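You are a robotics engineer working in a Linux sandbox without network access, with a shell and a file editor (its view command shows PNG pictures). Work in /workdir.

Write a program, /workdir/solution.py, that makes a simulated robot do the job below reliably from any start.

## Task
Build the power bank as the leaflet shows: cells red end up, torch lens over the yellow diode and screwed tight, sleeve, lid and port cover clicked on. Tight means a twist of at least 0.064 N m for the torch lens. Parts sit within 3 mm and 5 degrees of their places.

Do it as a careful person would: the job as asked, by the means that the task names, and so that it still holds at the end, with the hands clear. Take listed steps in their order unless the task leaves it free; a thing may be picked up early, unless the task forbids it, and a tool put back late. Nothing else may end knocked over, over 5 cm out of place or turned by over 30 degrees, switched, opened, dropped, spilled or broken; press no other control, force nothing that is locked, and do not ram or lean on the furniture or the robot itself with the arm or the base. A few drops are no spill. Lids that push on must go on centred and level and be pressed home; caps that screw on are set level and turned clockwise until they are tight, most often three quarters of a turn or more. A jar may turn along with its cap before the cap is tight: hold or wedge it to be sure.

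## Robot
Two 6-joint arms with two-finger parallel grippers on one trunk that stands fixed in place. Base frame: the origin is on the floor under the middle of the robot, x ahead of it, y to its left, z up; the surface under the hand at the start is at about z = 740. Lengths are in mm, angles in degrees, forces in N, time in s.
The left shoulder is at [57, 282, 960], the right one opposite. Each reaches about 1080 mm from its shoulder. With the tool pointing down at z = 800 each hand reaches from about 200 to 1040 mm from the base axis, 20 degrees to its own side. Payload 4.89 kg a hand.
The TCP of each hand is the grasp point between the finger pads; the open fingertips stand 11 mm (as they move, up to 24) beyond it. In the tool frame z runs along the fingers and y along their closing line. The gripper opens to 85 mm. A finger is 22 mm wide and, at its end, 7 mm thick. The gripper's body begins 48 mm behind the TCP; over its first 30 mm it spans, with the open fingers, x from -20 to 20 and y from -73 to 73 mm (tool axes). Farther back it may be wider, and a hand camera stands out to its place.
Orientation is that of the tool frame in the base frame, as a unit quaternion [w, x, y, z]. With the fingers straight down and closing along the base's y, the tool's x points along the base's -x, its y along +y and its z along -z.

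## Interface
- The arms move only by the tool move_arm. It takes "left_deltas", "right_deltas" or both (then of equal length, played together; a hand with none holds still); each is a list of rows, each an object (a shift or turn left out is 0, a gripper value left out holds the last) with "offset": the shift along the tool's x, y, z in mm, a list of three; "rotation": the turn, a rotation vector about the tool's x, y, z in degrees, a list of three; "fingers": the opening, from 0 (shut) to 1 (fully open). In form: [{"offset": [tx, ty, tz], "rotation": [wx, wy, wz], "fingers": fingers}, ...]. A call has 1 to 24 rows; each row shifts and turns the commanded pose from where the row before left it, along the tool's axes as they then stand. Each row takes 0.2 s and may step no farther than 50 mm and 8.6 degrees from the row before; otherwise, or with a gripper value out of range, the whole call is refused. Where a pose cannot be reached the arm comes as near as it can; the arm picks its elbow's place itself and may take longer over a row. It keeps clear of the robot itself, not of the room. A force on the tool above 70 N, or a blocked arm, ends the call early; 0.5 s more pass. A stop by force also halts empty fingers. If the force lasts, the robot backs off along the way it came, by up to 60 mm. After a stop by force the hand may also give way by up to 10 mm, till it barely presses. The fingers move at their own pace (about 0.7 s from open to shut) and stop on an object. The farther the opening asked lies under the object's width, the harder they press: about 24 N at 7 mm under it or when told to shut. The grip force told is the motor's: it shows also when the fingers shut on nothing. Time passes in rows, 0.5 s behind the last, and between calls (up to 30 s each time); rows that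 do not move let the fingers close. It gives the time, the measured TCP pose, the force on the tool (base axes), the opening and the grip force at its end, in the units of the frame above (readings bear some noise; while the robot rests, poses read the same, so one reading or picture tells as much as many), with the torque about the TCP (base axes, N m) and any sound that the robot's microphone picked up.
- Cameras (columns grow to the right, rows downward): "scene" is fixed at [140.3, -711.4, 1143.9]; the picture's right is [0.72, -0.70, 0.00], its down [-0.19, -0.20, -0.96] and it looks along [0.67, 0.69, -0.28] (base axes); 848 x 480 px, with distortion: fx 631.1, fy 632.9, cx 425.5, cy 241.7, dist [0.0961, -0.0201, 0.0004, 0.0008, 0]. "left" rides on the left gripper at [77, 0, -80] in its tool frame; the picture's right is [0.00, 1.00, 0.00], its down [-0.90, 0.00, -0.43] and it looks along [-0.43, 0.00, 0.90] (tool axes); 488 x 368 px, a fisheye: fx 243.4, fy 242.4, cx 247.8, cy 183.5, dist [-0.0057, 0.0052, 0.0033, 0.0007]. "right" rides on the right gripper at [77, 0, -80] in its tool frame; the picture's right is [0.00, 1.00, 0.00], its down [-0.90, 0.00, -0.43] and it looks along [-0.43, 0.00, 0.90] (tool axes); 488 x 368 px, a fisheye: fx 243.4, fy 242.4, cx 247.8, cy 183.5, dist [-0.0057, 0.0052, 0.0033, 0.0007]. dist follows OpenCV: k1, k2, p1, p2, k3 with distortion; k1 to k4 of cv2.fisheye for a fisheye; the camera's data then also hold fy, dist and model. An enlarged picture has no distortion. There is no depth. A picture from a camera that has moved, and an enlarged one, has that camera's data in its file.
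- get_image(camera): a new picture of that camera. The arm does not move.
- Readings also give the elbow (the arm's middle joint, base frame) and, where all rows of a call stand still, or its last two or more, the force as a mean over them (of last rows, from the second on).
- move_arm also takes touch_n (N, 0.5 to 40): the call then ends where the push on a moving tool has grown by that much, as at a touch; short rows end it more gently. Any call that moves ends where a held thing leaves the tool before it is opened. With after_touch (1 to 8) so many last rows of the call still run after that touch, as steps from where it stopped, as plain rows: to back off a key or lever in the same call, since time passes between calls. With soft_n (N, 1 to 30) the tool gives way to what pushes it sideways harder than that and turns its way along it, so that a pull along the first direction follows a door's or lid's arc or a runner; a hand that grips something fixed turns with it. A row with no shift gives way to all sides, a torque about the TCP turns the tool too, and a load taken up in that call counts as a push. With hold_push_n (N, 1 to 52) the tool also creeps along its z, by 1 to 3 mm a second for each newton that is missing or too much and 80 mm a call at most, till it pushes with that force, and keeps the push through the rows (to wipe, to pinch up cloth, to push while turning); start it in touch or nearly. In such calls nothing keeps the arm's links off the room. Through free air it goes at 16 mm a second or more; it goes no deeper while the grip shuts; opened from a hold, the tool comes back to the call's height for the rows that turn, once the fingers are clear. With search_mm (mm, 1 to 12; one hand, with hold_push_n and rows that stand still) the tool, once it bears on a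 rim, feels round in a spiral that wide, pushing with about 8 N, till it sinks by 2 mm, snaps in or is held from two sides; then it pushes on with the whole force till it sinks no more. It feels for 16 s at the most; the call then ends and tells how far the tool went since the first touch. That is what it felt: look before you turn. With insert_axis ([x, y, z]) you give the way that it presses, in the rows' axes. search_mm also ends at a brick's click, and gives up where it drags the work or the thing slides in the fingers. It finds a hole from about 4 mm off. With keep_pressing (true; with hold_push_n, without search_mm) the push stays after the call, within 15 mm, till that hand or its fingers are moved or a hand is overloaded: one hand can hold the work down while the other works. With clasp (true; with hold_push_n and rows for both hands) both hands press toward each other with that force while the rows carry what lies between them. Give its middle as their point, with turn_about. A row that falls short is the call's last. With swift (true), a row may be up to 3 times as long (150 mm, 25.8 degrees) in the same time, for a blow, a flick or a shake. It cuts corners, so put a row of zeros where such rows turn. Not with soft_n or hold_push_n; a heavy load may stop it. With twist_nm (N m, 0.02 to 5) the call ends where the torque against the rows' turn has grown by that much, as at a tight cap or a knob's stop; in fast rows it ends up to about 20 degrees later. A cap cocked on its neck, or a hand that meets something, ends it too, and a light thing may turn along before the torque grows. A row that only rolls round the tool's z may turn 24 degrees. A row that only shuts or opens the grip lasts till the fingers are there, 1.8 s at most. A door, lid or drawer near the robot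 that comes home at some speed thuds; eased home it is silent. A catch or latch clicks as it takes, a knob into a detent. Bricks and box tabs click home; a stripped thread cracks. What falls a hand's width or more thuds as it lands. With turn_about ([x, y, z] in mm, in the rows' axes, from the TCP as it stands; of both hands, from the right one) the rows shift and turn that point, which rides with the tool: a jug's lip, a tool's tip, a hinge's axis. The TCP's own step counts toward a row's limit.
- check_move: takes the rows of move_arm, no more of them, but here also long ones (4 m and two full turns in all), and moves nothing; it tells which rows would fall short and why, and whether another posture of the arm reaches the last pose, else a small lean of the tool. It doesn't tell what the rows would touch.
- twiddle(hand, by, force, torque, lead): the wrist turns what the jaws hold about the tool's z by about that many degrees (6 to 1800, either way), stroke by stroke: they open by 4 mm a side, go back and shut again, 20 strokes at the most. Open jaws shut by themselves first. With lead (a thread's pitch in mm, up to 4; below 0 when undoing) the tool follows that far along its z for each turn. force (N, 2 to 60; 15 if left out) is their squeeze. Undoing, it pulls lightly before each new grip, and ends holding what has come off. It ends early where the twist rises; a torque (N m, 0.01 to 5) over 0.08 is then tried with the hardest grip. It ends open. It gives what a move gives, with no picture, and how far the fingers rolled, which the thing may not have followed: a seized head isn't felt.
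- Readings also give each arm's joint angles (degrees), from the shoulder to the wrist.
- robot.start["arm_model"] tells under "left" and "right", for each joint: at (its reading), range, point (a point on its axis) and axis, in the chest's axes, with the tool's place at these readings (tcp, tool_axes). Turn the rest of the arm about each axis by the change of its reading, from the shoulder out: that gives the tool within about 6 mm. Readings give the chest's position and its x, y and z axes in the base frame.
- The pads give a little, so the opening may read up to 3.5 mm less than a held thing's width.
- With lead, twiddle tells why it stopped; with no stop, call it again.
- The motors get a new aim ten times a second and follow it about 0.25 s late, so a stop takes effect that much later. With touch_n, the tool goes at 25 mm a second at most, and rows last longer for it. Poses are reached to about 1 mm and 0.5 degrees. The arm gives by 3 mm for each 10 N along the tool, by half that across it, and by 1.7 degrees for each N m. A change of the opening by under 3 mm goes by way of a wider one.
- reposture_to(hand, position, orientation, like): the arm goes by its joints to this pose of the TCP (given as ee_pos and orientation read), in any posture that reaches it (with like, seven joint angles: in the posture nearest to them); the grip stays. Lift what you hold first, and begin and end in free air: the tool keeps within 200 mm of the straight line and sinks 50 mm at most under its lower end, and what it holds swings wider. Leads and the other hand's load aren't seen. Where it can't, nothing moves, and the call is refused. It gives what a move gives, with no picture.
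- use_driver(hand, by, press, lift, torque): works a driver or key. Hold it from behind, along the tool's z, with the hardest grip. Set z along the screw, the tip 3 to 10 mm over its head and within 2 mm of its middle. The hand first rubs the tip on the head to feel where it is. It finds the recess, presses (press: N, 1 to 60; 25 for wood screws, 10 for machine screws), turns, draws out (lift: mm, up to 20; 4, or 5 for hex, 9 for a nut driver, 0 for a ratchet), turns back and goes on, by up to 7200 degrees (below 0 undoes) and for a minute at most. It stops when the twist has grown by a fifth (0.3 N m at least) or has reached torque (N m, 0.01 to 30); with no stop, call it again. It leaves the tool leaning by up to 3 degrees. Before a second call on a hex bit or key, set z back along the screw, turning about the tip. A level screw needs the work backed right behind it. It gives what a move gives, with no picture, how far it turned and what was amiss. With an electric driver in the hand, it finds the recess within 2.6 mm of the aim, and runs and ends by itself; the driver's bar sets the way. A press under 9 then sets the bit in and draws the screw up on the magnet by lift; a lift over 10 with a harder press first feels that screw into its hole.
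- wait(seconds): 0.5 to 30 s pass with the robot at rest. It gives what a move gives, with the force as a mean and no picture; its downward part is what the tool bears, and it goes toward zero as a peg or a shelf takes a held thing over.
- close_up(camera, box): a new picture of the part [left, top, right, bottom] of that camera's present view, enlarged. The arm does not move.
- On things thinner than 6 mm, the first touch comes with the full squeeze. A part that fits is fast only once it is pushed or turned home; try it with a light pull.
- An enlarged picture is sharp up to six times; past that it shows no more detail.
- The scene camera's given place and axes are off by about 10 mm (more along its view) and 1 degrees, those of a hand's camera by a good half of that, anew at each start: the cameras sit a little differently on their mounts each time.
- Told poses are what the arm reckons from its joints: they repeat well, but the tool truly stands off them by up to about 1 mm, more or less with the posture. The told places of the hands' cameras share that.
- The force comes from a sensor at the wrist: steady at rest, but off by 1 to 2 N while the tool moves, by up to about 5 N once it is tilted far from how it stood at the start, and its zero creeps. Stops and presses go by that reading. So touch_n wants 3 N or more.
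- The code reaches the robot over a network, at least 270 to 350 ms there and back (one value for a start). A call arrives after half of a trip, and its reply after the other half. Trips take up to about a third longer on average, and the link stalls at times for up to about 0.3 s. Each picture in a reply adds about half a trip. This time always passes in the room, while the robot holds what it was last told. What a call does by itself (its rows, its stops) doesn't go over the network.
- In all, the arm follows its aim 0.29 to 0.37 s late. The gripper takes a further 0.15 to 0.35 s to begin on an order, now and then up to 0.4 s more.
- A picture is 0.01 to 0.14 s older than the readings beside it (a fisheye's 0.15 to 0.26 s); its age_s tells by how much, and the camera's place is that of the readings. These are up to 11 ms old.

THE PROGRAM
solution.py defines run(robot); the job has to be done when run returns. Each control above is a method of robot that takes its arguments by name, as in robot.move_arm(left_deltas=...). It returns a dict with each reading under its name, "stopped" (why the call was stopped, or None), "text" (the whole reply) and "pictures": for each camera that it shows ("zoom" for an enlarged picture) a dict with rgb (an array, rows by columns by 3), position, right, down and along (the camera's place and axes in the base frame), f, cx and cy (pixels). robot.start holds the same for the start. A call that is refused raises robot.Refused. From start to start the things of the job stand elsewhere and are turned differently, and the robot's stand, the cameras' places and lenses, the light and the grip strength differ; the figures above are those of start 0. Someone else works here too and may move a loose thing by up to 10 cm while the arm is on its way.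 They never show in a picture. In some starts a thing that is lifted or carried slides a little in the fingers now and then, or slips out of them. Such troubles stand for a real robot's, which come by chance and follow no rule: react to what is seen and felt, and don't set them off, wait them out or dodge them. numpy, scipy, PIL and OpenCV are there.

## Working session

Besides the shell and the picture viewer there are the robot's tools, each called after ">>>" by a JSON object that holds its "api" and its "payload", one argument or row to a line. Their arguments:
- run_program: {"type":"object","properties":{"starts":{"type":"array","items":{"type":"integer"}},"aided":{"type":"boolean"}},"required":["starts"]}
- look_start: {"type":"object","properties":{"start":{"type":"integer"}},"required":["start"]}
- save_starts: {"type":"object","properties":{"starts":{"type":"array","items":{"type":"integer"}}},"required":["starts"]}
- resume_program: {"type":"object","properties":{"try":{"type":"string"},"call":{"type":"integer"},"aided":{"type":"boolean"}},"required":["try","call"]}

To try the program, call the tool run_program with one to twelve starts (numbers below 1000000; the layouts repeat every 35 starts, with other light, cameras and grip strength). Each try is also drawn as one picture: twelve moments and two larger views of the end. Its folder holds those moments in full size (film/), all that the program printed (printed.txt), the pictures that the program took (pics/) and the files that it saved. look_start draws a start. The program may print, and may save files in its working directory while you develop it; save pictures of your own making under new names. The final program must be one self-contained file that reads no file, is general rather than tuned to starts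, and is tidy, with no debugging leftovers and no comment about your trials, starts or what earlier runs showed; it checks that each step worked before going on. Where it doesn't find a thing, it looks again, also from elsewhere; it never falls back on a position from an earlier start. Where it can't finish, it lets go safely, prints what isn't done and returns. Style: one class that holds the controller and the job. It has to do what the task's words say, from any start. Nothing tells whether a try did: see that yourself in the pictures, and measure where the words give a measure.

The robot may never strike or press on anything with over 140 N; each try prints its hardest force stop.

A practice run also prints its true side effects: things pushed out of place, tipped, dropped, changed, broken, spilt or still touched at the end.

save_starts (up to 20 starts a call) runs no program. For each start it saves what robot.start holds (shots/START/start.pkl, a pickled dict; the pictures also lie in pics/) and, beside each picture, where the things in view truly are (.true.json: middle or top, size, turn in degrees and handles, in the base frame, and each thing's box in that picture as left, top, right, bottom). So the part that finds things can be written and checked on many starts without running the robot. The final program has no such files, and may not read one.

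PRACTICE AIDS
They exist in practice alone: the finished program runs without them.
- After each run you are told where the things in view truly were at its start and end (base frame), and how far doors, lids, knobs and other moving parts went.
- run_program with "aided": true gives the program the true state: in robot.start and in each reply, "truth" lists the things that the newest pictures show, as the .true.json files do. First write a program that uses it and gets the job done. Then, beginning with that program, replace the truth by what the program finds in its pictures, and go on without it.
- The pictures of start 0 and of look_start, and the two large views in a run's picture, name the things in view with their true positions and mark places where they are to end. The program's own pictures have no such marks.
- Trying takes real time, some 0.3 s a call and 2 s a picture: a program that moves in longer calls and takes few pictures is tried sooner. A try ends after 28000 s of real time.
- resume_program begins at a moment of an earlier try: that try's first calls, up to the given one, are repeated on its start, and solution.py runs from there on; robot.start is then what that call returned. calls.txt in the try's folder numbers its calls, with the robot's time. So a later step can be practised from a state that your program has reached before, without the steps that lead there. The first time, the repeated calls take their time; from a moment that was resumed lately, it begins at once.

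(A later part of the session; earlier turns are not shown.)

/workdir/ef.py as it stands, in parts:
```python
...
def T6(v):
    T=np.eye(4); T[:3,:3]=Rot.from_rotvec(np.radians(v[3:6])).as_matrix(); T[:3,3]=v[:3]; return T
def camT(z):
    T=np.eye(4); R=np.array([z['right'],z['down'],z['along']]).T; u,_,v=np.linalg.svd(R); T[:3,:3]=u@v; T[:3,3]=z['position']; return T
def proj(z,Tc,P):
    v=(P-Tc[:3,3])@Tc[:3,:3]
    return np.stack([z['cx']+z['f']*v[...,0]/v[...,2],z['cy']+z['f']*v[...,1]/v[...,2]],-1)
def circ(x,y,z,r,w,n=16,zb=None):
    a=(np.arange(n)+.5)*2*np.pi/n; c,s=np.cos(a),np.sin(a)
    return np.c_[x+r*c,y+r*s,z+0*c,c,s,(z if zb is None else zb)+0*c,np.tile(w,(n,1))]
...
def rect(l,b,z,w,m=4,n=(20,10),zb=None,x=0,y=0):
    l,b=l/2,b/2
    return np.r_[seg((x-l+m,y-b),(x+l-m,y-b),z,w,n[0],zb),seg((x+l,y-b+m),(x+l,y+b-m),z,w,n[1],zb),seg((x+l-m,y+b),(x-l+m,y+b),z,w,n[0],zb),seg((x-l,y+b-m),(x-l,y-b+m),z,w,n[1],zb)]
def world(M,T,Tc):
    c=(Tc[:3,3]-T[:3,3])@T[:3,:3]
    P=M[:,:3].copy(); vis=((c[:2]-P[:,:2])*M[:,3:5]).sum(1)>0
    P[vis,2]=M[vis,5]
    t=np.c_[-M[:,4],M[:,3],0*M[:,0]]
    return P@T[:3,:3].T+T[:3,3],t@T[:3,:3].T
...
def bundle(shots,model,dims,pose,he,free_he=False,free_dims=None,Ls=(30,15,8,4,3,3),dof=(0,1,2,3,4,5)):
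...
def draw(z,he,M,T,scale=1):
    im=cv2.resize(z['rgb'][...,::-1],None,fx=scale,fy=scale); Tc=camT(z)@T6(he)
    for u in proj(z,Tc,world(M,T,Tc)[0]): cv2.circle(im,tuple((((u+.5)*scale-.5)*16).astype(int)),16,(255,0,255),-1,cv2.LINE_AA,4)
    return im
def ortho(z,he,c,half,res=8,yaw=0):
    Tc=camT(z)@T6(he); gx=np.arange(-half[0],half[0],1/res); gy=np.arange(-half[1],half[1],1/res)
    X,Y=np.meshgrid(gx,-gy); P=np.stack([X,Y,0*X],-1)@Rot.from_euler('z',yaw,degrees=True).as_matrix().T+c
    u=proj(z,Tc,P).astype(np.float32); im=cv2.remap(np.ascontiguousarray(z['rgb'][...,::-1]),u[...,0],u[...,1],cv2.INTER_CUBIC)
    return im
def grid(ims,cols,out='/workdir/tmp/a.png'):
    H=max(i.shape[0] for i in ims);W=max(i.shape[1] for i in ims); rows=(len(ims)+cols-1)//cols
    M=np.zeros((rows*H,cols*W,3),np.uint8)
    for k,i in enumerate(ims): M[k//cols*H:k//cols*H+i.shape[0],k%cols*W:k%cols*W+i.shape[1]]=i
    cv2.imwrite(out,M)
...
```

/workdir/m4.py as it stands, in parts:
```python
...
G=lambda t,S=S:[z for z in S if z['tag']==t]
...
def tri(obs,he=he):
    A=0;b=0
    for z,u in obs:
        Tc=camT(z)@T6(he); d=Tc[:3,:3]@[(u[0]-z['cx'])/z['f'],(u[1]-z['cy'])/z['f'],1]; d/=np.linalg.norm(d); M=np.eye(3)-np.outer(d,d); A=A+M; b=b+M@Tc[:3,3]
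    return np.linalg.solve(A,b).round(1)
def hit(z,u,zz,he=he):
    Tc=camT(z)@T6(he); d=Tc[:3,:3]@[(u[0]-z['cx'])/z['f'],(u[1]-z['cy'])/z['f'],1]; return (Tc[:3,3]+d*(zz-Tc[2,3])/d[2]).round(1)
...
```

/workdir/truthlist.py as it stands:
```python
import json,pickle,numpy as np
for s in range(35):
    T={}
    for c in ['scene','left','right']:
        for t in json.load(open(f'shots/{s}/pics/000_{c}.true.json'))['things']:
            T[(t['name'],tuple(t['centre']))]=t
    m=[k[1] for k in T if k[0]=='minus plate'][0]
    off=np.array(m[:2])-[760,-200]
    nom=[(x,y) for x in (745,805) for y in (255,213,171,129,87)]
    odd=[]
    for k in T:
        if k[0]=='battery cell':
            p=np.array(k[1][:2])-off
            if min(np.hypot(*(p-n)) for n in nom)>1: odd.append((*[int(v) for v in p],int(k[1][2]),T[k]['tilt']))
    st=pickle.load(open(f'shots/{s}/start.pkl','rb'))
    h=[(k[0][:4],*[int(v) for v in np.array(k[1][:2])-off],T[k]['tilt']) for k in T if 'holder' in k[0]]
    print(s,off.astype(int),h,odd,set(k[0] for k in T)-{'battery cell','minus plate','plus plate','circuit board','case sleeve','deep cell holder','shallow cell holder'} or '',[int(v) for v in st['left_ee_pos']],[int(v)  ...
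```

View /workdir/tmp/a.png

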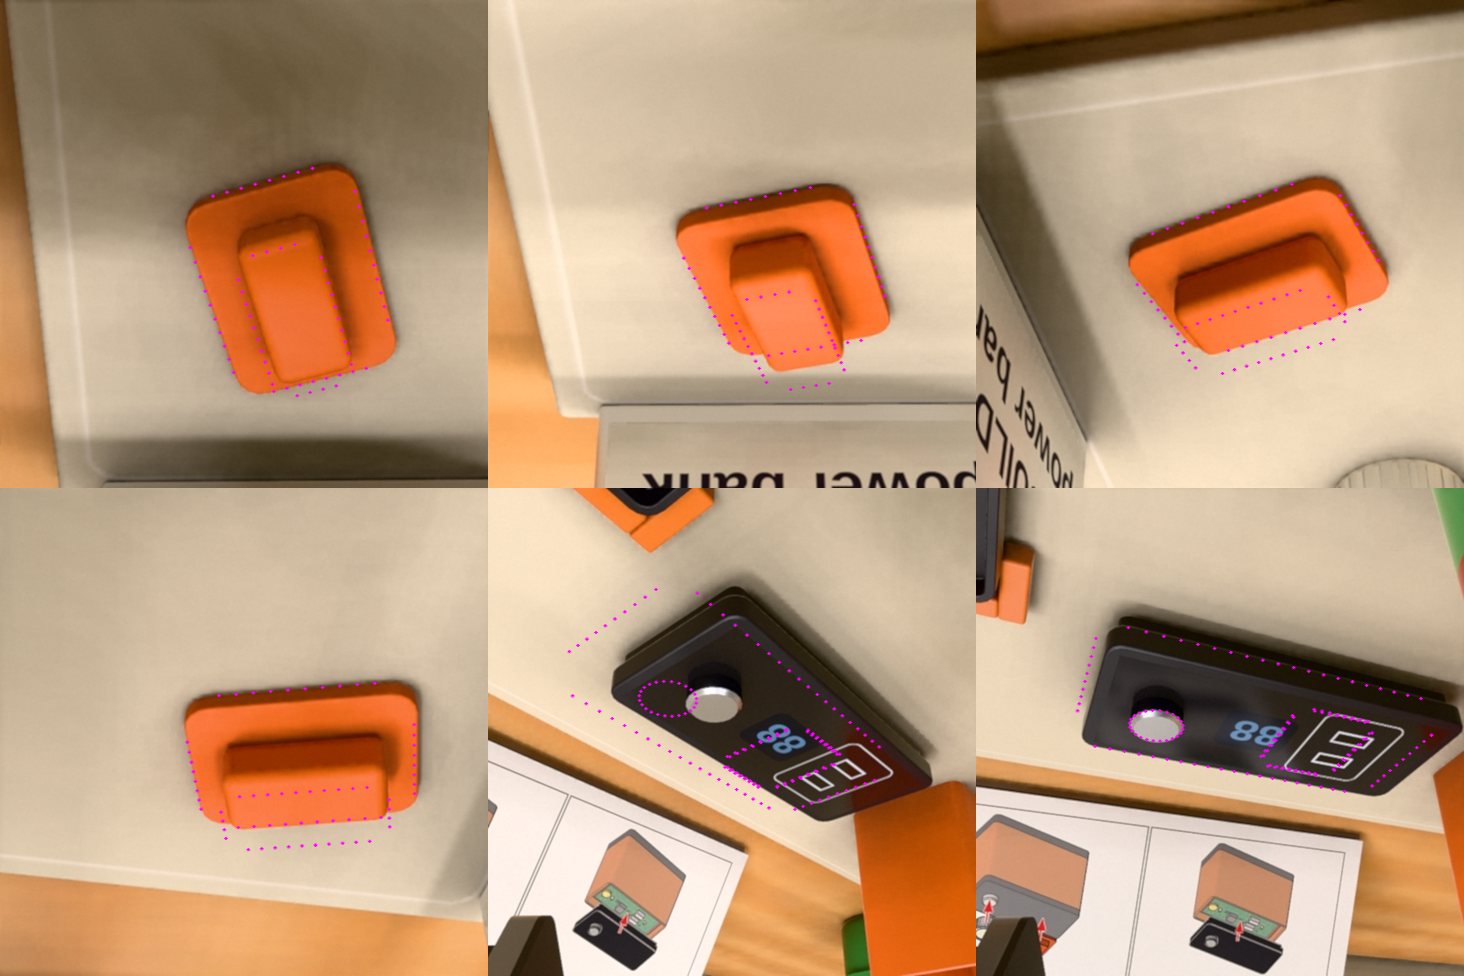

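```bash
cd /workdir; cat > m5.py <<'E'
exec(open('m4.py').read().split("def cover")[0])
L=G('lid')
print('neck',tri([(L[0],(713-488,704-488)),(L[1],(1156-976,726-488))]),'88',tri([(L[0],(781-488,738-488)),(L[1],(1256-976,733-488))]),'ports',tri([(L[0],(848-488,770-488)),(L[1],(1351-976,739-488))]),tri([(L[0],(817-488,781-488)),(L[1],(1333-976,762-488))]))
def lid(l,b,fx,fl,fb,nx,nr,nz,lw):
    o=rect(l,b,0,-LUM,m=6); o=o[(o[:,4]>0)|(o[:,3]<0)]
    return np.r_[o,rect(fl,fb,0,LUM,m=4,n=(8,8),x=fx),rect(fl-2*lw,fb-2*lw,0,-LUM,m=4,n=(8,8),x=fx),circ(nx,0,nz,nr,LUM,24)]
def ports(fx,fl,fb,px,py,pl,pb):
    return np.concatenate([rect(fl+1,fb+1,0,LUM,m=4,n=(8,8),x=fx),rect(fl-1,fb-1,0,-LUM,m=4,n=(8,8),x=fx)]+[rect(pl+k,pb+k,0,LUM*k,m=1.5,n=(5,2),x=px,y=s*py) for s in(-1,1) for k in (-1,1)])
p0=tri([(L[0],(781-488,738-488)),(L[1],(1256-976,733-488))])
d=dict(fx=-28,fl=28,fb=36,px=-28,py=6.6,pl=12.5,pb=6)
pose,_,d=bundle(L,ports,d,[p0[0],p0[1]+3,p0[2],0,0,-90],he,Ls=(6,4,4,3,3),dof=(0,1,2,5),free_dims=['fl','fb','px','py','pl','pb'])
ims+=[ortho(z,he,pose[:3],(75,40),6,-90) for z in L]
print(pose)
import ef
def cover(l,b,t,tl,tb,h):
    return np.r_[rect(l,b,t,RED,zb=0,m=4,n=(10,8)),rect(tl,tb,h,RED,m=2,n=(10,4))]
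C=G('cover')
d=dict(l=34,b=25.5,t=3,tl=24,tb=12,h=12); pose=np.array([941,-369.7,749,0,0,16.3])
m0=ef.measure
def meas(z,Tc,M,T,L):
    q,n,ok=m0(z,Tc,M,T,L); P,_=world(M,T,Tc); u=proj(z,Tc,P)
    ins=np.zeros(len(u),bool)
    for (l,b,z0,z1),sl in (((24,12,3,12),slice(0,36)),((34,25.5,0,3),slice(36,None))):
        B=np.array([[x*l/2,y*b/2,k] for x in(-1,1) for y in(-1,1) for k in(z0,z1)])@T[:3,:3].T+T[:3,3]
        h=cv2.convexHull(proj(z,Tc,B).astype(np.float32))
        ins[sl]=[cv2.pointPolygonTest(h,tuple(p),True)>-6 for p in u[sl]]
    return q,n,ok&~ins
ef.measure=meas
pose,_,d=bundle(C,cover,d,pose,he,Ls=(10,6,4,4,4),dof=(0,1,2,5)); ims+=[np.hstack([draw(C[i],he,cover(**d),T6(pose))[:480,:450] for i in k]) for k in((0,1),(2,3))]
grid(ims,2)
E
python3 m5.py
```

```text
neck [915.2  62.5 768.7] 88 [915.   95.1 763.9] ports [908.4 126.1 763.9] [922.1 126.9 763.8]
pose [914.68  97.87 764.13   0.     0.   -89.81] he [-7.58 -1.75 -2.42  0.59  0.1   0.3 ] {'fx': -28.0, 'fl': 27.61, 'fb': 34.78, 'px': -28.07, 'py': 6.55, 'pl': 12.24, 'pb': 5.34} med 0.45 n 240
[914.67543947  97.87388156 764.13171515   0.           0.         -89.8137109 ]
pose [ 941.73 -369.58  749.51    0.      0.     16.21] he [-7.58 -1.75 -2.42  0.59  0.1   0.3 ] {'l': 33.88, 'b': 26.19, 't': 2.35, 'tl': -621.7, 'tb': 11.87, 'h': 12.58} med 0.34 n 107
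```

View /workdir/tmp/a.png

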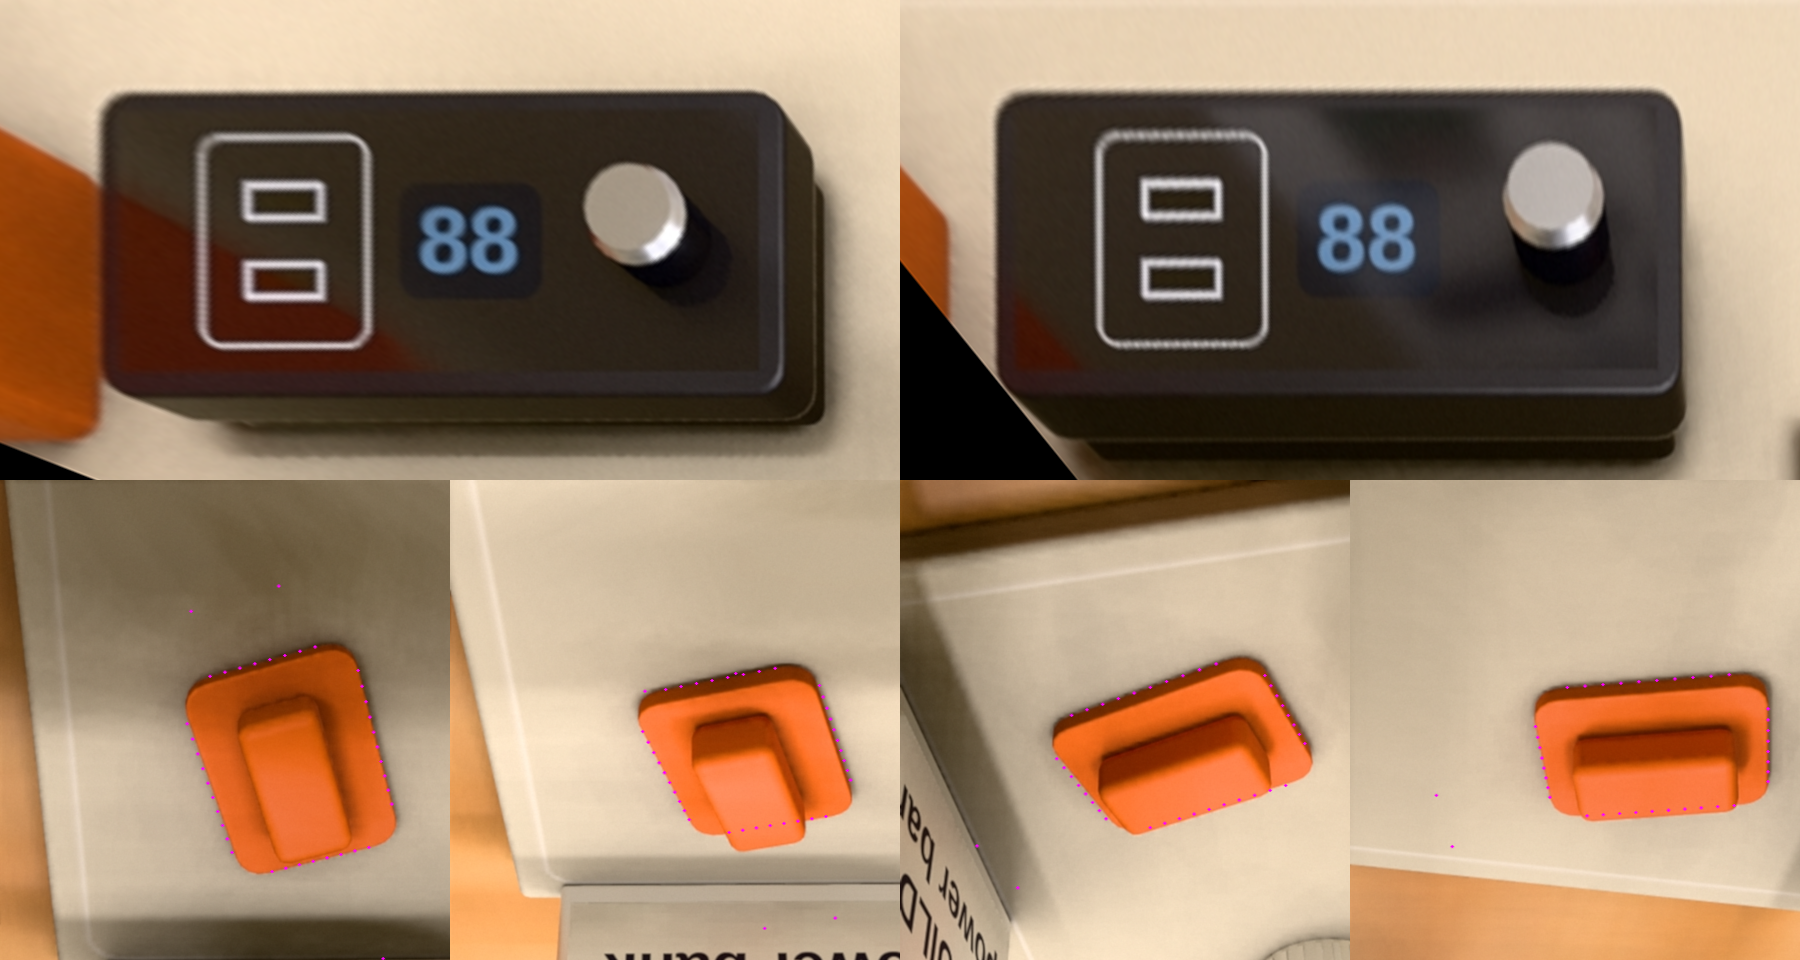

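```bash
cd /workdir; cat > m6.py <<'E'
exec(open('m4.py').read().split("def cover")[0])
import json
R=G('room'); k=1/0.95
sc=[json.load(open(f'runs/003_start0/pics/00{i}_zoom.json')) for i in (1,2,3,4)]
def tri2(obs):
    A=0;b=0
    for z,u,h in obs:
        Tc=camT(z)@T6(h); d=Tc[:3,:3]@[(u[0]-z['cx'])/z['f'],(u[1]-z['cy'])/z['f'],1]; d/=np.linalg.norm(d); M=np.eye(3)-np.outer(d,d); A=A+M; b=b+M@Tc[:3,3]
    return np.linalg.solve(A,b).round(1)
z6=np.zeros(6)
print('top -y',tri2([(sc[1],(1531-848,54),z6),(R[3],((1546-1392)*k,(878-464)*k),he)]))
print('foot -y',tri2([(sc[3],(1428-848,935-482),z6),(R[3],((1517-1392)*k,(688-464)*k),he)]),tri2([(R[1],((680-464)*k,(737-464)*k),he),(R[3],((1517-1392)*k,(688-464)*k),he)]))
print('foot +y',tri2([(sc[2],(120,757-482),z6),(R[3],((1786-1392)*k,(681-464)*k),he)]))
print('back',hit(R[0],(303*k,(831-464)*k),741))
for s in range(35):
    st=pickle.load(open(f'shots/{s}/start.pkl','rb')); out=[]
    for h in ('left','right'):
        m=st['arm_model'][h]; Rt=np.array(m['tool_axes']).T; c=st['pictures'][h]
        out+=[np.round(st[h+'_joint angles'][4:]).astype(int),(Rt.T@(c['position']-st[h+'_ee_pos'])).round(1),(Rt.T@c['along']).round(3)[0],c['f'],c['rgb'].shape[1]]
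    if s<12 or s==31: print(s,*out)
E
python3 m6.py
```

```text
top -y [1240.2 -199.5 1006.4]
foot -y [1029.9 -230.9  750.9] [1022.9 -225.   745. ]
foot +y [1008.1  178.4  758.9]
back [1217.5 -216.9  741. ]
0 [111  90   1] [ 76.4  -0.2 -80.1] -0.431 243.4 488 [101  90  13] [ 76.9   0.2 -81.1] -0.431 243.4 488
1 [111  90   5] [ 77.3   0.  -80.1] -0.431 243.4 488 [100  90   3] [ 76.8   0.1 -80.9] -0.431 243.4 488
2 [97 90 17] [ 77.2  -0.  -80.4] -0.429 243.4 488 [102  90 -10] [ 77.1  -0.2 -80.9] -0.429 243.4 488
3 [113  90   0] [ 76.7  -0.3 -79.8] -0.429 243.4 488 [103  90  11] [ 76.7  -0.1 -80.7] -0.429 243.4 488
4 [95 90  6] [ 76.9   0.4 -80.3] -0.43 243.4 488 [106  90   5] [ 76.9  -0.2 -81. ] -0.43 243.4 488
5 [99 90 -6] [ 76.7   0.2 -80.2] -0.43 243.4 488 [108  90  10] [ 76.6  -0.1 -81.1] -0.43 243.4 488
6 [103  90  -5] [ 76.5   0.5 -80. ] -0.431 243.4 488 [112  90   1] [ 77.1  -0.1 -80.6] -0.431 243.4 488
7 [112  90 -11] [ 76.8  -0.1 -80. ] -0.43 243.4 488 [100  90   8] [ 77.1   0.  -80.6] -0.43 243.4 488
8 [108  90  -8] [ 77.3   0.  -80.2] -0.431 243.4 488 [ 94  90 -42] [ 76.1  -0.2 -79.2] -0.431 243.4 488
9 [108  90  10] [ 77.   -0.6 -80.4] -0.432 243.4 488 [101  90   7] [ 76.8   0.1 -80.7] -0.431 243.4 488
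10 [99 90 16] [ 76.9   0.3 -80.1] -0.429 243.4 488 [108  90  -2] [ 76.9   0.2 -81.1] -0.43 243.4 488
11 [104  90   8] [ 77.5  -0.4 -80.1] -0.43 243.4 488 [113  90  -5] [ 77.   -0.1 -81. ] -0.43 243.4 488
31 [ 99  90 -52] [ 76.9   0.1 -80. ] -0.431 243.4 488 [103  90  -2] [ 76.9  -0.1 -80.6] -0.431 243.4 488
```

```bash
cd /workdir; ls; cat lib0.py; cat ef.py
```

```text
ef.py
lib0.py
m1.py
m2.py
m3.py
m4.py
m5.py
m6.py
mont.py
pics
runs
shots
solution.py
start0
tmp
truthlist.py
import numpy as np, cv2, json, pickle
from scipy.spatial.transform import Rotation as Rot
def down(yaw=0.,pitch=0.):
    R=np.array([[-1,0,0],[0,1,0],[0,0,-1.]])
    return Rot.from_euler('z',yaw,degrees=True).as_matrix()@R@Rot.from_euler('y',pitch,degrees=True).as_matrix()
class B:
    def __init__(s,robot):
        s.r=robot; s.last=robot.start
        if 'left_ee_pos' not in s.last: s.last=robot.wait(seconds=0.5)
        s.cmd={h:s.pose(h) for h in ('left','right')}
    def pose(s,h):
        q=s.last[h+'_orientation']
        return np.array(s.last[h+'_ee_pos']),Rot.from_quat([*q[1:],q[0]]).as_matrix()
    def rows(s,h,p,R,step=45,astep=8,fingers=None):
        p0,R0=s.cmd[h]
        rv=Rot.from_matrix(R0.T@R).as_rotvec()
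        n=int(max(1,np.ceil(np.linalg.norm(p-p0)/step),np.ceil(np.degrees(np.linalg.norm(rv))/astep)))
        out=[]
        for i in range(n):
            Ri=R0@Rot.from_rotvec(rv*i/n).as_matrix()
            d={'offset':(Ri.T@(p-p0)/n).tolist(),'rotation':(np.degrees(rv)/n).tolist()}
            if fingers is not None: d['fingers']=fingers
            out.append(d)
        return out
    def go(s,h,p,R=None,step=45,astep=8,fingers=None,**kw):
        p=np.array(p,float)
        if R is None: R=s.cmd[h][1]
        rows=s.rows(h,p,R,step,astep,fingers)
        for i in range(0,len(rows),24):
            s.last=s.r.move_arm(**{h+'_deltas':rows[i:i+24]},**kw)
            if s.last['stopped']: break
        s.cmd[h]=(p,R)
        if s.last['stopped']: s.cmd[h]=s.pose(h)
        s.show(h,p)
        return s.last
    def show(s,h,p=None):
        L=s.last
        print(f"t{L['time']} {h} want {None if p is None else np.round(p,1)} at {L[h+'_ee_pos']} q {L[h+'_orientation']} F {L[h+'_wrist_force']} T {L[h+'_ft_torque']} w {L[h+'_grip_width']} g {L[h+'_grip_force']} stop {L['stopped']} pics {list(L.get('pictures',{}))}", {k:v for k,v in L.items() if not k.startswith(('left_','right_','chest')) and k not in ('time','stopped','text','pictures','truth')})
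    def fine(s,h,p,R=None,n=2,**kw):
        p=np.array(p,float)
        if R is None: R=s.cmd[h][1]
        s.cmd[h]=s.pose(h); s.go(h,p,R,**kw)
        for i in range(n):
            s.cmd[h]=s.pose(h)
            if np.linalg.norm(s.cmd[h][0]-p)<0.2: break
            s.go(h,p,R)
    def zoom(s,h,P,rad,tag=''):
        p,R=s.pose(h)
        c=p+R@[77,0,-80.5]; a=np.radians(25.6)
        Rc=R@np.array([[0,1,0],[-np.cos(a),0,-np.sin(a)],[-np.sin(a),0,np.cos(a)]]).T
        v=Rc.T@(np.array(P)-c); d=np.linalg.norm(v); th=np.arccos(v[2]/d); ph=np.arctan2(v[1],v[0])
        k=s.K[h]; u=k['cx']+k['f']*th*np.cos(ph); w=k['cy']+k['f']*th*np.sin(ph); r=k['f']*np.arctan(rad/d)
        box=[int(max(0,u-r)),int(max(0,w-r)),int(min(488,u+r)),int(min(368,w+r))]
        rep=s.r.close_up(camera=h,box=box); z=rep['pictures']['zoom']
        z['tag']=tag; z['hand']=h; z['tool']=(p,R); z['truth']=rep.get('truth'); s.shots.append(z)
        print('zoom',tag,box,z['f'],z['cx'],z['cy'])
        return z
    shots=[]
    K={}
    def view(s,h,P,yaw,pitch,dist,rad,ang=15,tag=''):
        R=down(yaw,pitch); a=np.radians(ang)
        tcp=np.array(P)-R@(np.array([77,0,-80.5])+dist*np.array([-np.sin(a),0,np.cos(a)]))
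        s.cmd[h]=s.pose(h)
        s.go(h,tcp,R)
        return s.zoom(h,P,rad,tag)
    def save(s,name='shots.pkl'):
        pickle.dump(s.shots,open(name,'wb'))
import numpy as np, cv2, pickle
from scipy.spatial.transform import Rotation as Rot
from scipy.optimize import least_squares
def T6(v):
    T=np.eye(4); T[:3,:3]=Rot.from_rotvec(np.radians(v[3:6])).as_matrix(); T[:3,3]=v[:3]; return T
def camT(z):
    T=np.eye(4); R=np.array([z['right'],z['down'],z['along']]).T; u,_,v=np.linalg.svd(R); T[:3,:3]=u@v; T[:3,3]=z['position']; return T
def proj(z,Tc,P):
    v=(P-Tc[:3,3])@Tc[:3,:3]
    return np.stack([z['cx']+z['f']*v[...,0]/v[...,2],z['cy']+z['f']*v[...,1]/v[...,2]],-1)
def circ(x,y,z,r,w,n=16,zb=None):
    a=(np.arange(n)+.5)*2*np.pi/n; c,s=np.cos(a),np.sin(a)
    return np.c_[x+r*c,y+r*s,z+0*c,c,s,(z if zb is None else zb)+0*c,np.tile(w,(n,1))]
def seg(a,b,z,w,n,zb=None):
    a,b=np.array(a,float),np.array(b,float); t=((np.arange(n)+.5)/n)[:,None]; d=(b-a)/np.linalg.norm(b-a)
    return np.c_[a+t*(b-a),np.full(n,z),np.tile([d[1],-d[0]],(n,1)),np.full(n,z if zb is None else zb),np.tile(w,(n,1))]
def rect(l,b,z,w,m=4,n=(20,10),zb=None,x=0,y=0):
    l,b=l/2,b/2
    return np.r_[seg((x-l+m,y-b),(x+l-m,y-b),z,w,n[0],zb),seg((x+l,y-b+m),(x+l,y+b-m),z,w,n[1],zb),seg((x+l-m,y+b),(x-l+m,y+b),z,w,n[0],zb),seg((x-l,y+b-m),(x-l,y-b+m),z,w,n[1],zb)]
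def world(M,T,Tc):
    c=(Tc[:3,3]-T[:3,3])@T[:3,:3]
    P=M[:,:3].copy(); vis=((c[:2]-P[:,:2])*M[:,3:5]).sum(1)>0
    P[vis,2]=M[vis,5]
    t=np.c_[-M[:,4],M[:,3],0*M[:,0]]
    return P@T[:3,:3].T+T[:3,3],t@T[:3,:3].T
def measure(z,Tc,M,T,L):
    P,t=world(M,T,Tc); u=proj(z,Tc,P); d=proj(z,Tc,P+.1*t)-u; d/=np.linalg.norm(d,axis=1)[:,None]
    n=np.c_[-d[:,1],d[:,0]]
    if 'im' not in z: z['im']=cv2.GaussianBlur(z['rgb'].astype(np.float32),(0,0),0.8)
    s=np.arange(-L-1,L+1.01,.5)
    pr=0
    for k in (-2,0,2):
        q=(u[:,None]+s[None,:,None]*n[:,None]+k*d[:,None]).astype(np.float32)
        pr=pr+cv2.remap(z['im'],q[...,0],q[...,1],cv2.INTER_LINEAR,borderMode=cv2.BORDER_REPLICATE)/3
    f=(pr*M[:,None,6:9]).sum(2); g=f[:,:-4]-f[:,4:]; s=s[2:-2]
    i=np.argmax(g*np.exp(-.5*(s/L)**2),1); i=np.clip(i,1,len(s)-2); r=np.arange(len(i))
    for _ in range(2):
        i=np.clip(i+np.sign(g[r,i+1]-g[r,i-1]).astype(int)*(np.maximum(g[r,i+1],g[r,i-1])>g[r,i]),1,len(s)-2)
    a,b,c=g[r,i-1],g[r,i],g[r,i+1]
    off=s[i]+.5*np.clip(.5*(a-c)/np.minimum(a-2*b+c,-1e-6),-1,1)
    H,W=z['rgb'].shape[:2]
    ok=(b>4)&(u>3).all(1)&(u[:,0]<W-3)&(u[:,1]<H-3)
    return u+off[:,None]*n,n,ok
def bundle(shots,model,dims,pose,he,free_he=False,free_dims=None,Ls=(30,15,8,4,3,3),dof=(0,1,2,3,4,5)):
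    dims=dict(dims); pose=np.array(pose,float); he=np.array(he,float); dof=list(dof)
    for it,L in enumerate(Ls):
        fd=[] if it<2 else list(dims) if free_dims is None else free_dims
        obs=[measure(z,camT(z)@T6(he),model(**dims),T6(pose),L) for z in shots]
        def un(x):
            p=pose.copy(); p[dof]=x[:len(dof)]; k=len(dof)
            h=x[k:k+6] if free_he else he; k+=6*free_he
            return p,h,{**dims,**dict(zip(fd,x[k:]))}
        def res(x):
            p,h,d=un(x); M=model(**d); out=[]
            for z,(q,n,ok) in zip(shots,obs):
                Tc=camT(z)@T6(h); out.append((((proj(z,Tc,world(M,T6(p),Tc)[0])-q)*n).sum(1))[ok])
            return np.concatenate(out)
        x=np.r_[pose[dof],he if free_he else [],[dims[k] for k in fd]]
        r=least_squares(res,x,loss='cauchy',f_scale=max(.5,L/6)); pose,he,dims=un(r.x)
    e=res(r.x); print('pose',pose.round(2),'he',np.round(he,2),{k:round(float(v),2) for k,v in dims.items()},'med',np.median(abs(e)).round(2),'n',len(e))
    return pose,he,dims
def draw(z,he,M,T,scale=1):
    im=cv2.resize(z['rgb'][...,::-1],None,fx=scale,fy=scale); Tc=camT(z)@T6(he)
    for u in proj(z,Tc,world(M,T,Tc)[0]): cv2.circle(im,tuple((((u+.5)*scale-.5)*16).astype(int)),16,(255,0,255),-1,cv2.LINE_AA,4)
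    return im
def ortho(z,he,c,half,res=8,yaw=0):
    Tc=camT(z)@T6(he); gx=np.arange(-half[0],half[0],1/res); gy=np.arange(-half[1],half[1],1/res)
    X,Y=np.meshgrid(gx,-gy); P=np.stack([X,Y,0*X],-1)@Rot.from_euler('z',yaw,degrees=True).as_matrix().T+c
    u=proj(z,Tc,P).astype(np.float32); im=cv2.remap(np.ascontiguousarray(z['rgb'][...,::-1]),u[...,0],u[...,1],cv2.INTER_CUBIC)
    return im
def grid(ims,cols,out='/workdir/tmp/a.png'):
    H=max(i.shape[0] for i in ims);W=max(i.shape[1] for i in ims); rows=(len(ims)+cols-1)//cols
    M=np.zeros((rows*H,cols*W,3),np.uint8)
    for k,i in enumerate(ims): M[k//cols*H:k//cols*H+i.shape[0],k%cols*W:k%cols*W+i.shape[1]]=i
    cv2.imwrite(out,M)
BLUE=np.array([-1,0,1.]);RED=np.array([1,-1,0.]);GREEN=np.array([-1,1,0.]);LUM=np.ones(3)/3
```

View /workdir/start0/pics/000_scene.png

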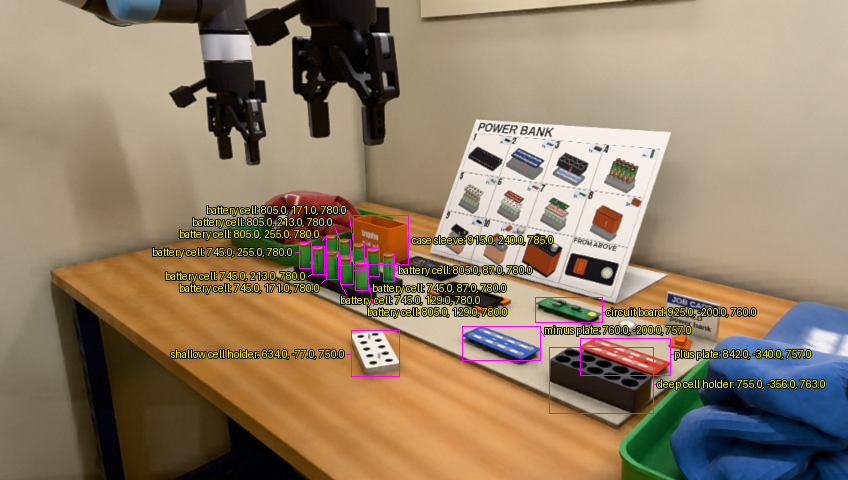

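```bash
cd /workdir; cat mont.py; ls runs runs/005_start0 runs/005_start0/pics runs/006_start0/pics runs/00[347]*/pics | head -120; python truthlist.py
```

```text
import cv2,glob,numpy as np,sys
def mont(files,out,cols=4,scale=1.0):
    ims=[cv2.imread(f) for f in files]
    ims=[cv2.resize(i,None,fx=scale,fy=scale,interpolation=cv2.INTER_CUBIC if scale>1 else cv2.INTER_AREA) for i in ims]
    H=max(i.shape[0] for i in ims);W=max(i.shape[1] for i in ims)
    cols=min(cols,len(ims))
    rows=(len(ims)+cols-1)//cols
    M=np.zeros((rows*H,cols*W,3),np.uint8)
    for k,(i,f) in enumerate(zip(ims,files)):
        cv2.putText(i,f.split('/')[-1][:-4],(4,16),0,0.5,(0,255,255),1)
        M[k//cols*H:k//cols*H+i.shape[0],k%cols*W:k%cols*W+i.shape[1]]=i
    cv2.imwrite(out,M)
if __name__=='__main__':
    mont(sys.argv[3:],'/workdir/tmp/a.png',int(sys.argv[1]),float(sys.argv[2]))
runs:
003_start0
004_start0
005_start0
006_start0
007_start0

runs/003_start0/pics:
000_left.json
000_left.png
000_right.json
000_right.png
000_scene.json
000_scene.png
001_zoom.json
001_zoom.png
002_zoom.json
002_zoom.png
003_zoom.json
003_zoom.png
004_zoom.json
004_zoom.png
005_zoom.json
005_zoom.png
006_zoom.json
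006_zoom.png
007_zoom.json
007_zoom.png

runs/004_start0/pics:
000_left.json
000_left.png
000_right.json
000_right.png
000_scene.json
000_scene.png
002_right.json
002_right.png
003_zoom.json
003_zoom.png
004_zoom.json
004_zoom.png
007_zoom.json
007_zoom.png
009_zoom.json
009_zoom.png
012_zoom.json
012_zoom.png
016_zoom.json
016_zoom.png
018_zoom.json
018_zoom.png
020_zoom.json
020_zoom.png

runs/005_start0:
calls.txt
film
film.png
pics
printed.txt
shots.pkl
solution.py

runs/005_start0/pics:
000_left.json
000_left.png
000_right.json
000_right.png
000_scene.json
000_scene.png
003_zoom.json
003_zoom.png
006_zoom.json
006_zoom.png
009_zoom.json
009_zoom.png
011_zoom.json
011_zoom.png
014_zoom.json
014_zoom.png
016_zoom.json
016_zoom.png
019_zoom.json
019_zoom.png
021_zoom.json
021_zoom.png
024_zoom.json
024_zoom.png
026_zoom.json
026_zoom.png
029_zoom.json
029_zoom.png
031_zoom.json
031_zoom.png
034_zoom.json
034_zoom.png
036_zoom.json
036_zoom.png
039_zoom.json
039_zoom.png
041_zoom.json
041_zoom.png
044_zoom.json
044_zoom.png
046_zoom.json
046_zoom.png
049_zoom.json
049_zoom.png
051_zoom.json
051_zoom.png
054_zoom.json
054_zoom.png
056_zoom.json
056_zoom.png
059_zoom.json
059_zoom.png
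061_zoom.json
061_zoom.png
064_zoom.json
0 [0 0] [('deep', 755, -356, 0), ('shal', 634, -77, 0)] []  [643, 273, 984] [533, -171, 1069] [0, 0, 959]
1 [0 0] [('deep', 760, -340, 0), ('shal', 652, 51, 4)] []  [553, 245, 998] [638, -258, 1064] [0, 0, 960]
2 [   0 -100] [('deep', 735, -331, 0), ('shal', 728, -64, 0)] [(756, 302, 780, 0), (849, 62, 780, 0)]  [545, 127, 1089] [638, -387, 1056] [0, 0, 960]
3 [ 0 50] [('deep', 732, -330, 0), ('shal', 648, -166, 0)] []  [562, 290, 987] [631, -172, 1033] [0, 0, 959]
4 [0 0] [('deep', 651, -59, 4), ('shal', 623, -176, 0)] []  [647, 227, 1090] [582, -238, 1032] [0, 0, 960]
5 [0 0] [('deep', 682, -25, 8), ('shal', 842, -200, 0)] []  [669, 354, 1069] [520, -207, 1019] [0, 0, 960]
6 [0 0] [('deep', 631, -112, 0), ('shal', 645, 12, 0)] [(1076, 232, 772, 0)]  [627, 337, 1046] [643, -275, 981] [0, 0, 960]
7 [  0 100] [('deep', 698, -346, 10), ('shal', 842, -200, 0)] [(750, 283, 780, 0)]  [607, 387, 992] [647, -203, 1055] [0, 0, 960]
8 [  0 100] [('deep', 632, -265, 0), ('shal', 751, -60, 0)] []  [678, 368, 997] [418, -559, 1093] [0, 0, 959]
9 [0 0] [('deep', 760, -340, 0), ('shal', 707, -73, 0)] []  [523, 200, 1018] [511, -228, 1070] [0, 0, 959]
10 [  50 -100] [('deep', 737, -332, 0), ('shal', 651, 16, 0)] []  [542, 143, 1080] [662, -303, 1005] [0, 0, 960]
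11 [  50 -100] [('deep', 716, -320, 0), ('shal', 747, 6, 0)] []  [592, 205, 1039] [583, -327, 988] [0, 0, 960]
12 [ 0 50] [('deep', 621, -103, 0), ('shal', 684, 16, 9)] []  [592, 329, 1081] [667, -211, 1048] [0, 0, 960]
13 [0 0] [('deep', 660, -331, 4), ('shal', 710, -85, 0)] []  [667, 366, 1017] [531, -177, 1039] [0, 0, 960]
14 [ 50 -50] [('deep', 665, -242, 5), ('shal', 842, -200, 0)] []  [522, 206, 1045] [665, -391, 1067] [0, 0, 959]
15 [  50 -100] [('deep', 754, -352, 0), ('shal', 645, -140, 0)] [(754, 301, 780, 0)]  [606, 253, 1011] [508, -236, 1089] [0, 0, 960]
16 [ 50 -50] [('deep', 695, -64, 7), ('shal', 650, -176, 4)] []  [525, 194, 1069] [522, -202, 994] [0, 0, 960]
17 [0 0] [('deep', 825, -195, 0), ('shal', 694, -59, 7)] [(755, 297, 780, 0)]  [554, 235, 1071] [531, -177, 1057] [0, 0, 960]
18 [0 0] [('deep', 623, -313, 0), ('shal', 710, 5, 0)] [(852, 62, 780, 0)]  [560, 272, 991] [587, -220, 1053] [0, 0, 960]
19 [   0 -100] [('deep', 760, -340, 0), ('shal', 661, -154, 5)] []  [677, 245, 1026] [551, -251, 1054] [0, 0, 960]
20 [ 0 50] [('deep', 777, -49, 0), ('shal', 842, -200, 0)] []  [523, 301, 1040] [538, -152, 1080] [0, 0, 960]
21 [0 0] [('deep', 692, -68, 7), ('shal', 842, -200, 0)] []  [621, 246, 1091] [637, -320, 1025] [0, 0, 959]
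22 [ 0 50] [('deep', 1023, -338, 5), ('shal', 744, -6, 0)] [(838, 67, 780, 0)]  [508, 311, 1042] [541, -146, 1070] [0, 0, 960]
23 [ 0 50] [('deep', 726, -357, 0), ('shal', 678, 18, 6)] []  [667, 408, 992] [681, -264, 1059] [0, 0, 959]
24 [0 0] [('deep', 680, -318, 5), ('shal', 763, 2, 0)] [(760, 310, 780, 0), (972, 61, 780, 0)]  [572, 285, 996] [598, -183, 1044] [0, 0, 960]
25 [   0 -100] [('deep', 760, -340, 0), ('shal', 615, -250, 0)] [(862, 61, 780, 0)]  [525, 194, 1067] [548, -260, 1074] [0, 0, 960]
26 [0 0] [('deep', 616, -215, 0), ('shal', 702, -65, 11)] []  [684, 317, 1016] [634, -269, 1032] [0, 0, 959]
27 [  50 -100] [('deep', 778, -45, 0), ('shal', 645, 60, 0)] []  [712, 257, 990] [642, -307, 1032] [0, 0, 960]
28 [  0 100] [('deep', 657, -176, 5), ('shal', 637, 54, 0)] []  [566, 367, 995] [645, -170, 1016] [0, 0, 960]
29 [0 0] [('deep', 642, -105, 0), ('shal', 693, 5, 7)] []  [632, 240, 1024] [609, -254, 1090] [0, 0, 960]
30 [ 0 50] [('deep', 651, -120, 4), ('shal', 842, -200, 0)] []  [623, 273, 1062] [652, -173, 1009] [0, 0, 960]
31 [ 50 -50] [('deep', 733, -67, 0), ('shal', 703, -315, 8)] []  [300, 509, 985] [703, -310, 1022] [0, 0, 960]
32 [0 0] [('deep', 724, -330, 0), ('shal', 672, -58, 7)] [(837, 67, 780, 0)]  [505, 242, 1048] [589, -246, 1040] [0, 0, 960]
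33 [  0 -50] [('deep', 665, -91, 0), ('shal', 616, -295, 0)] []  [612, 187, 1069] [636, -402, 1043] [0, 0, 960]
34 [0 0] [('deep', 675, -370, 5), ('shal', 647, -204, 0)] []  [676, 335, 983] [645, -217, 1059] [0, 0, 960]
```

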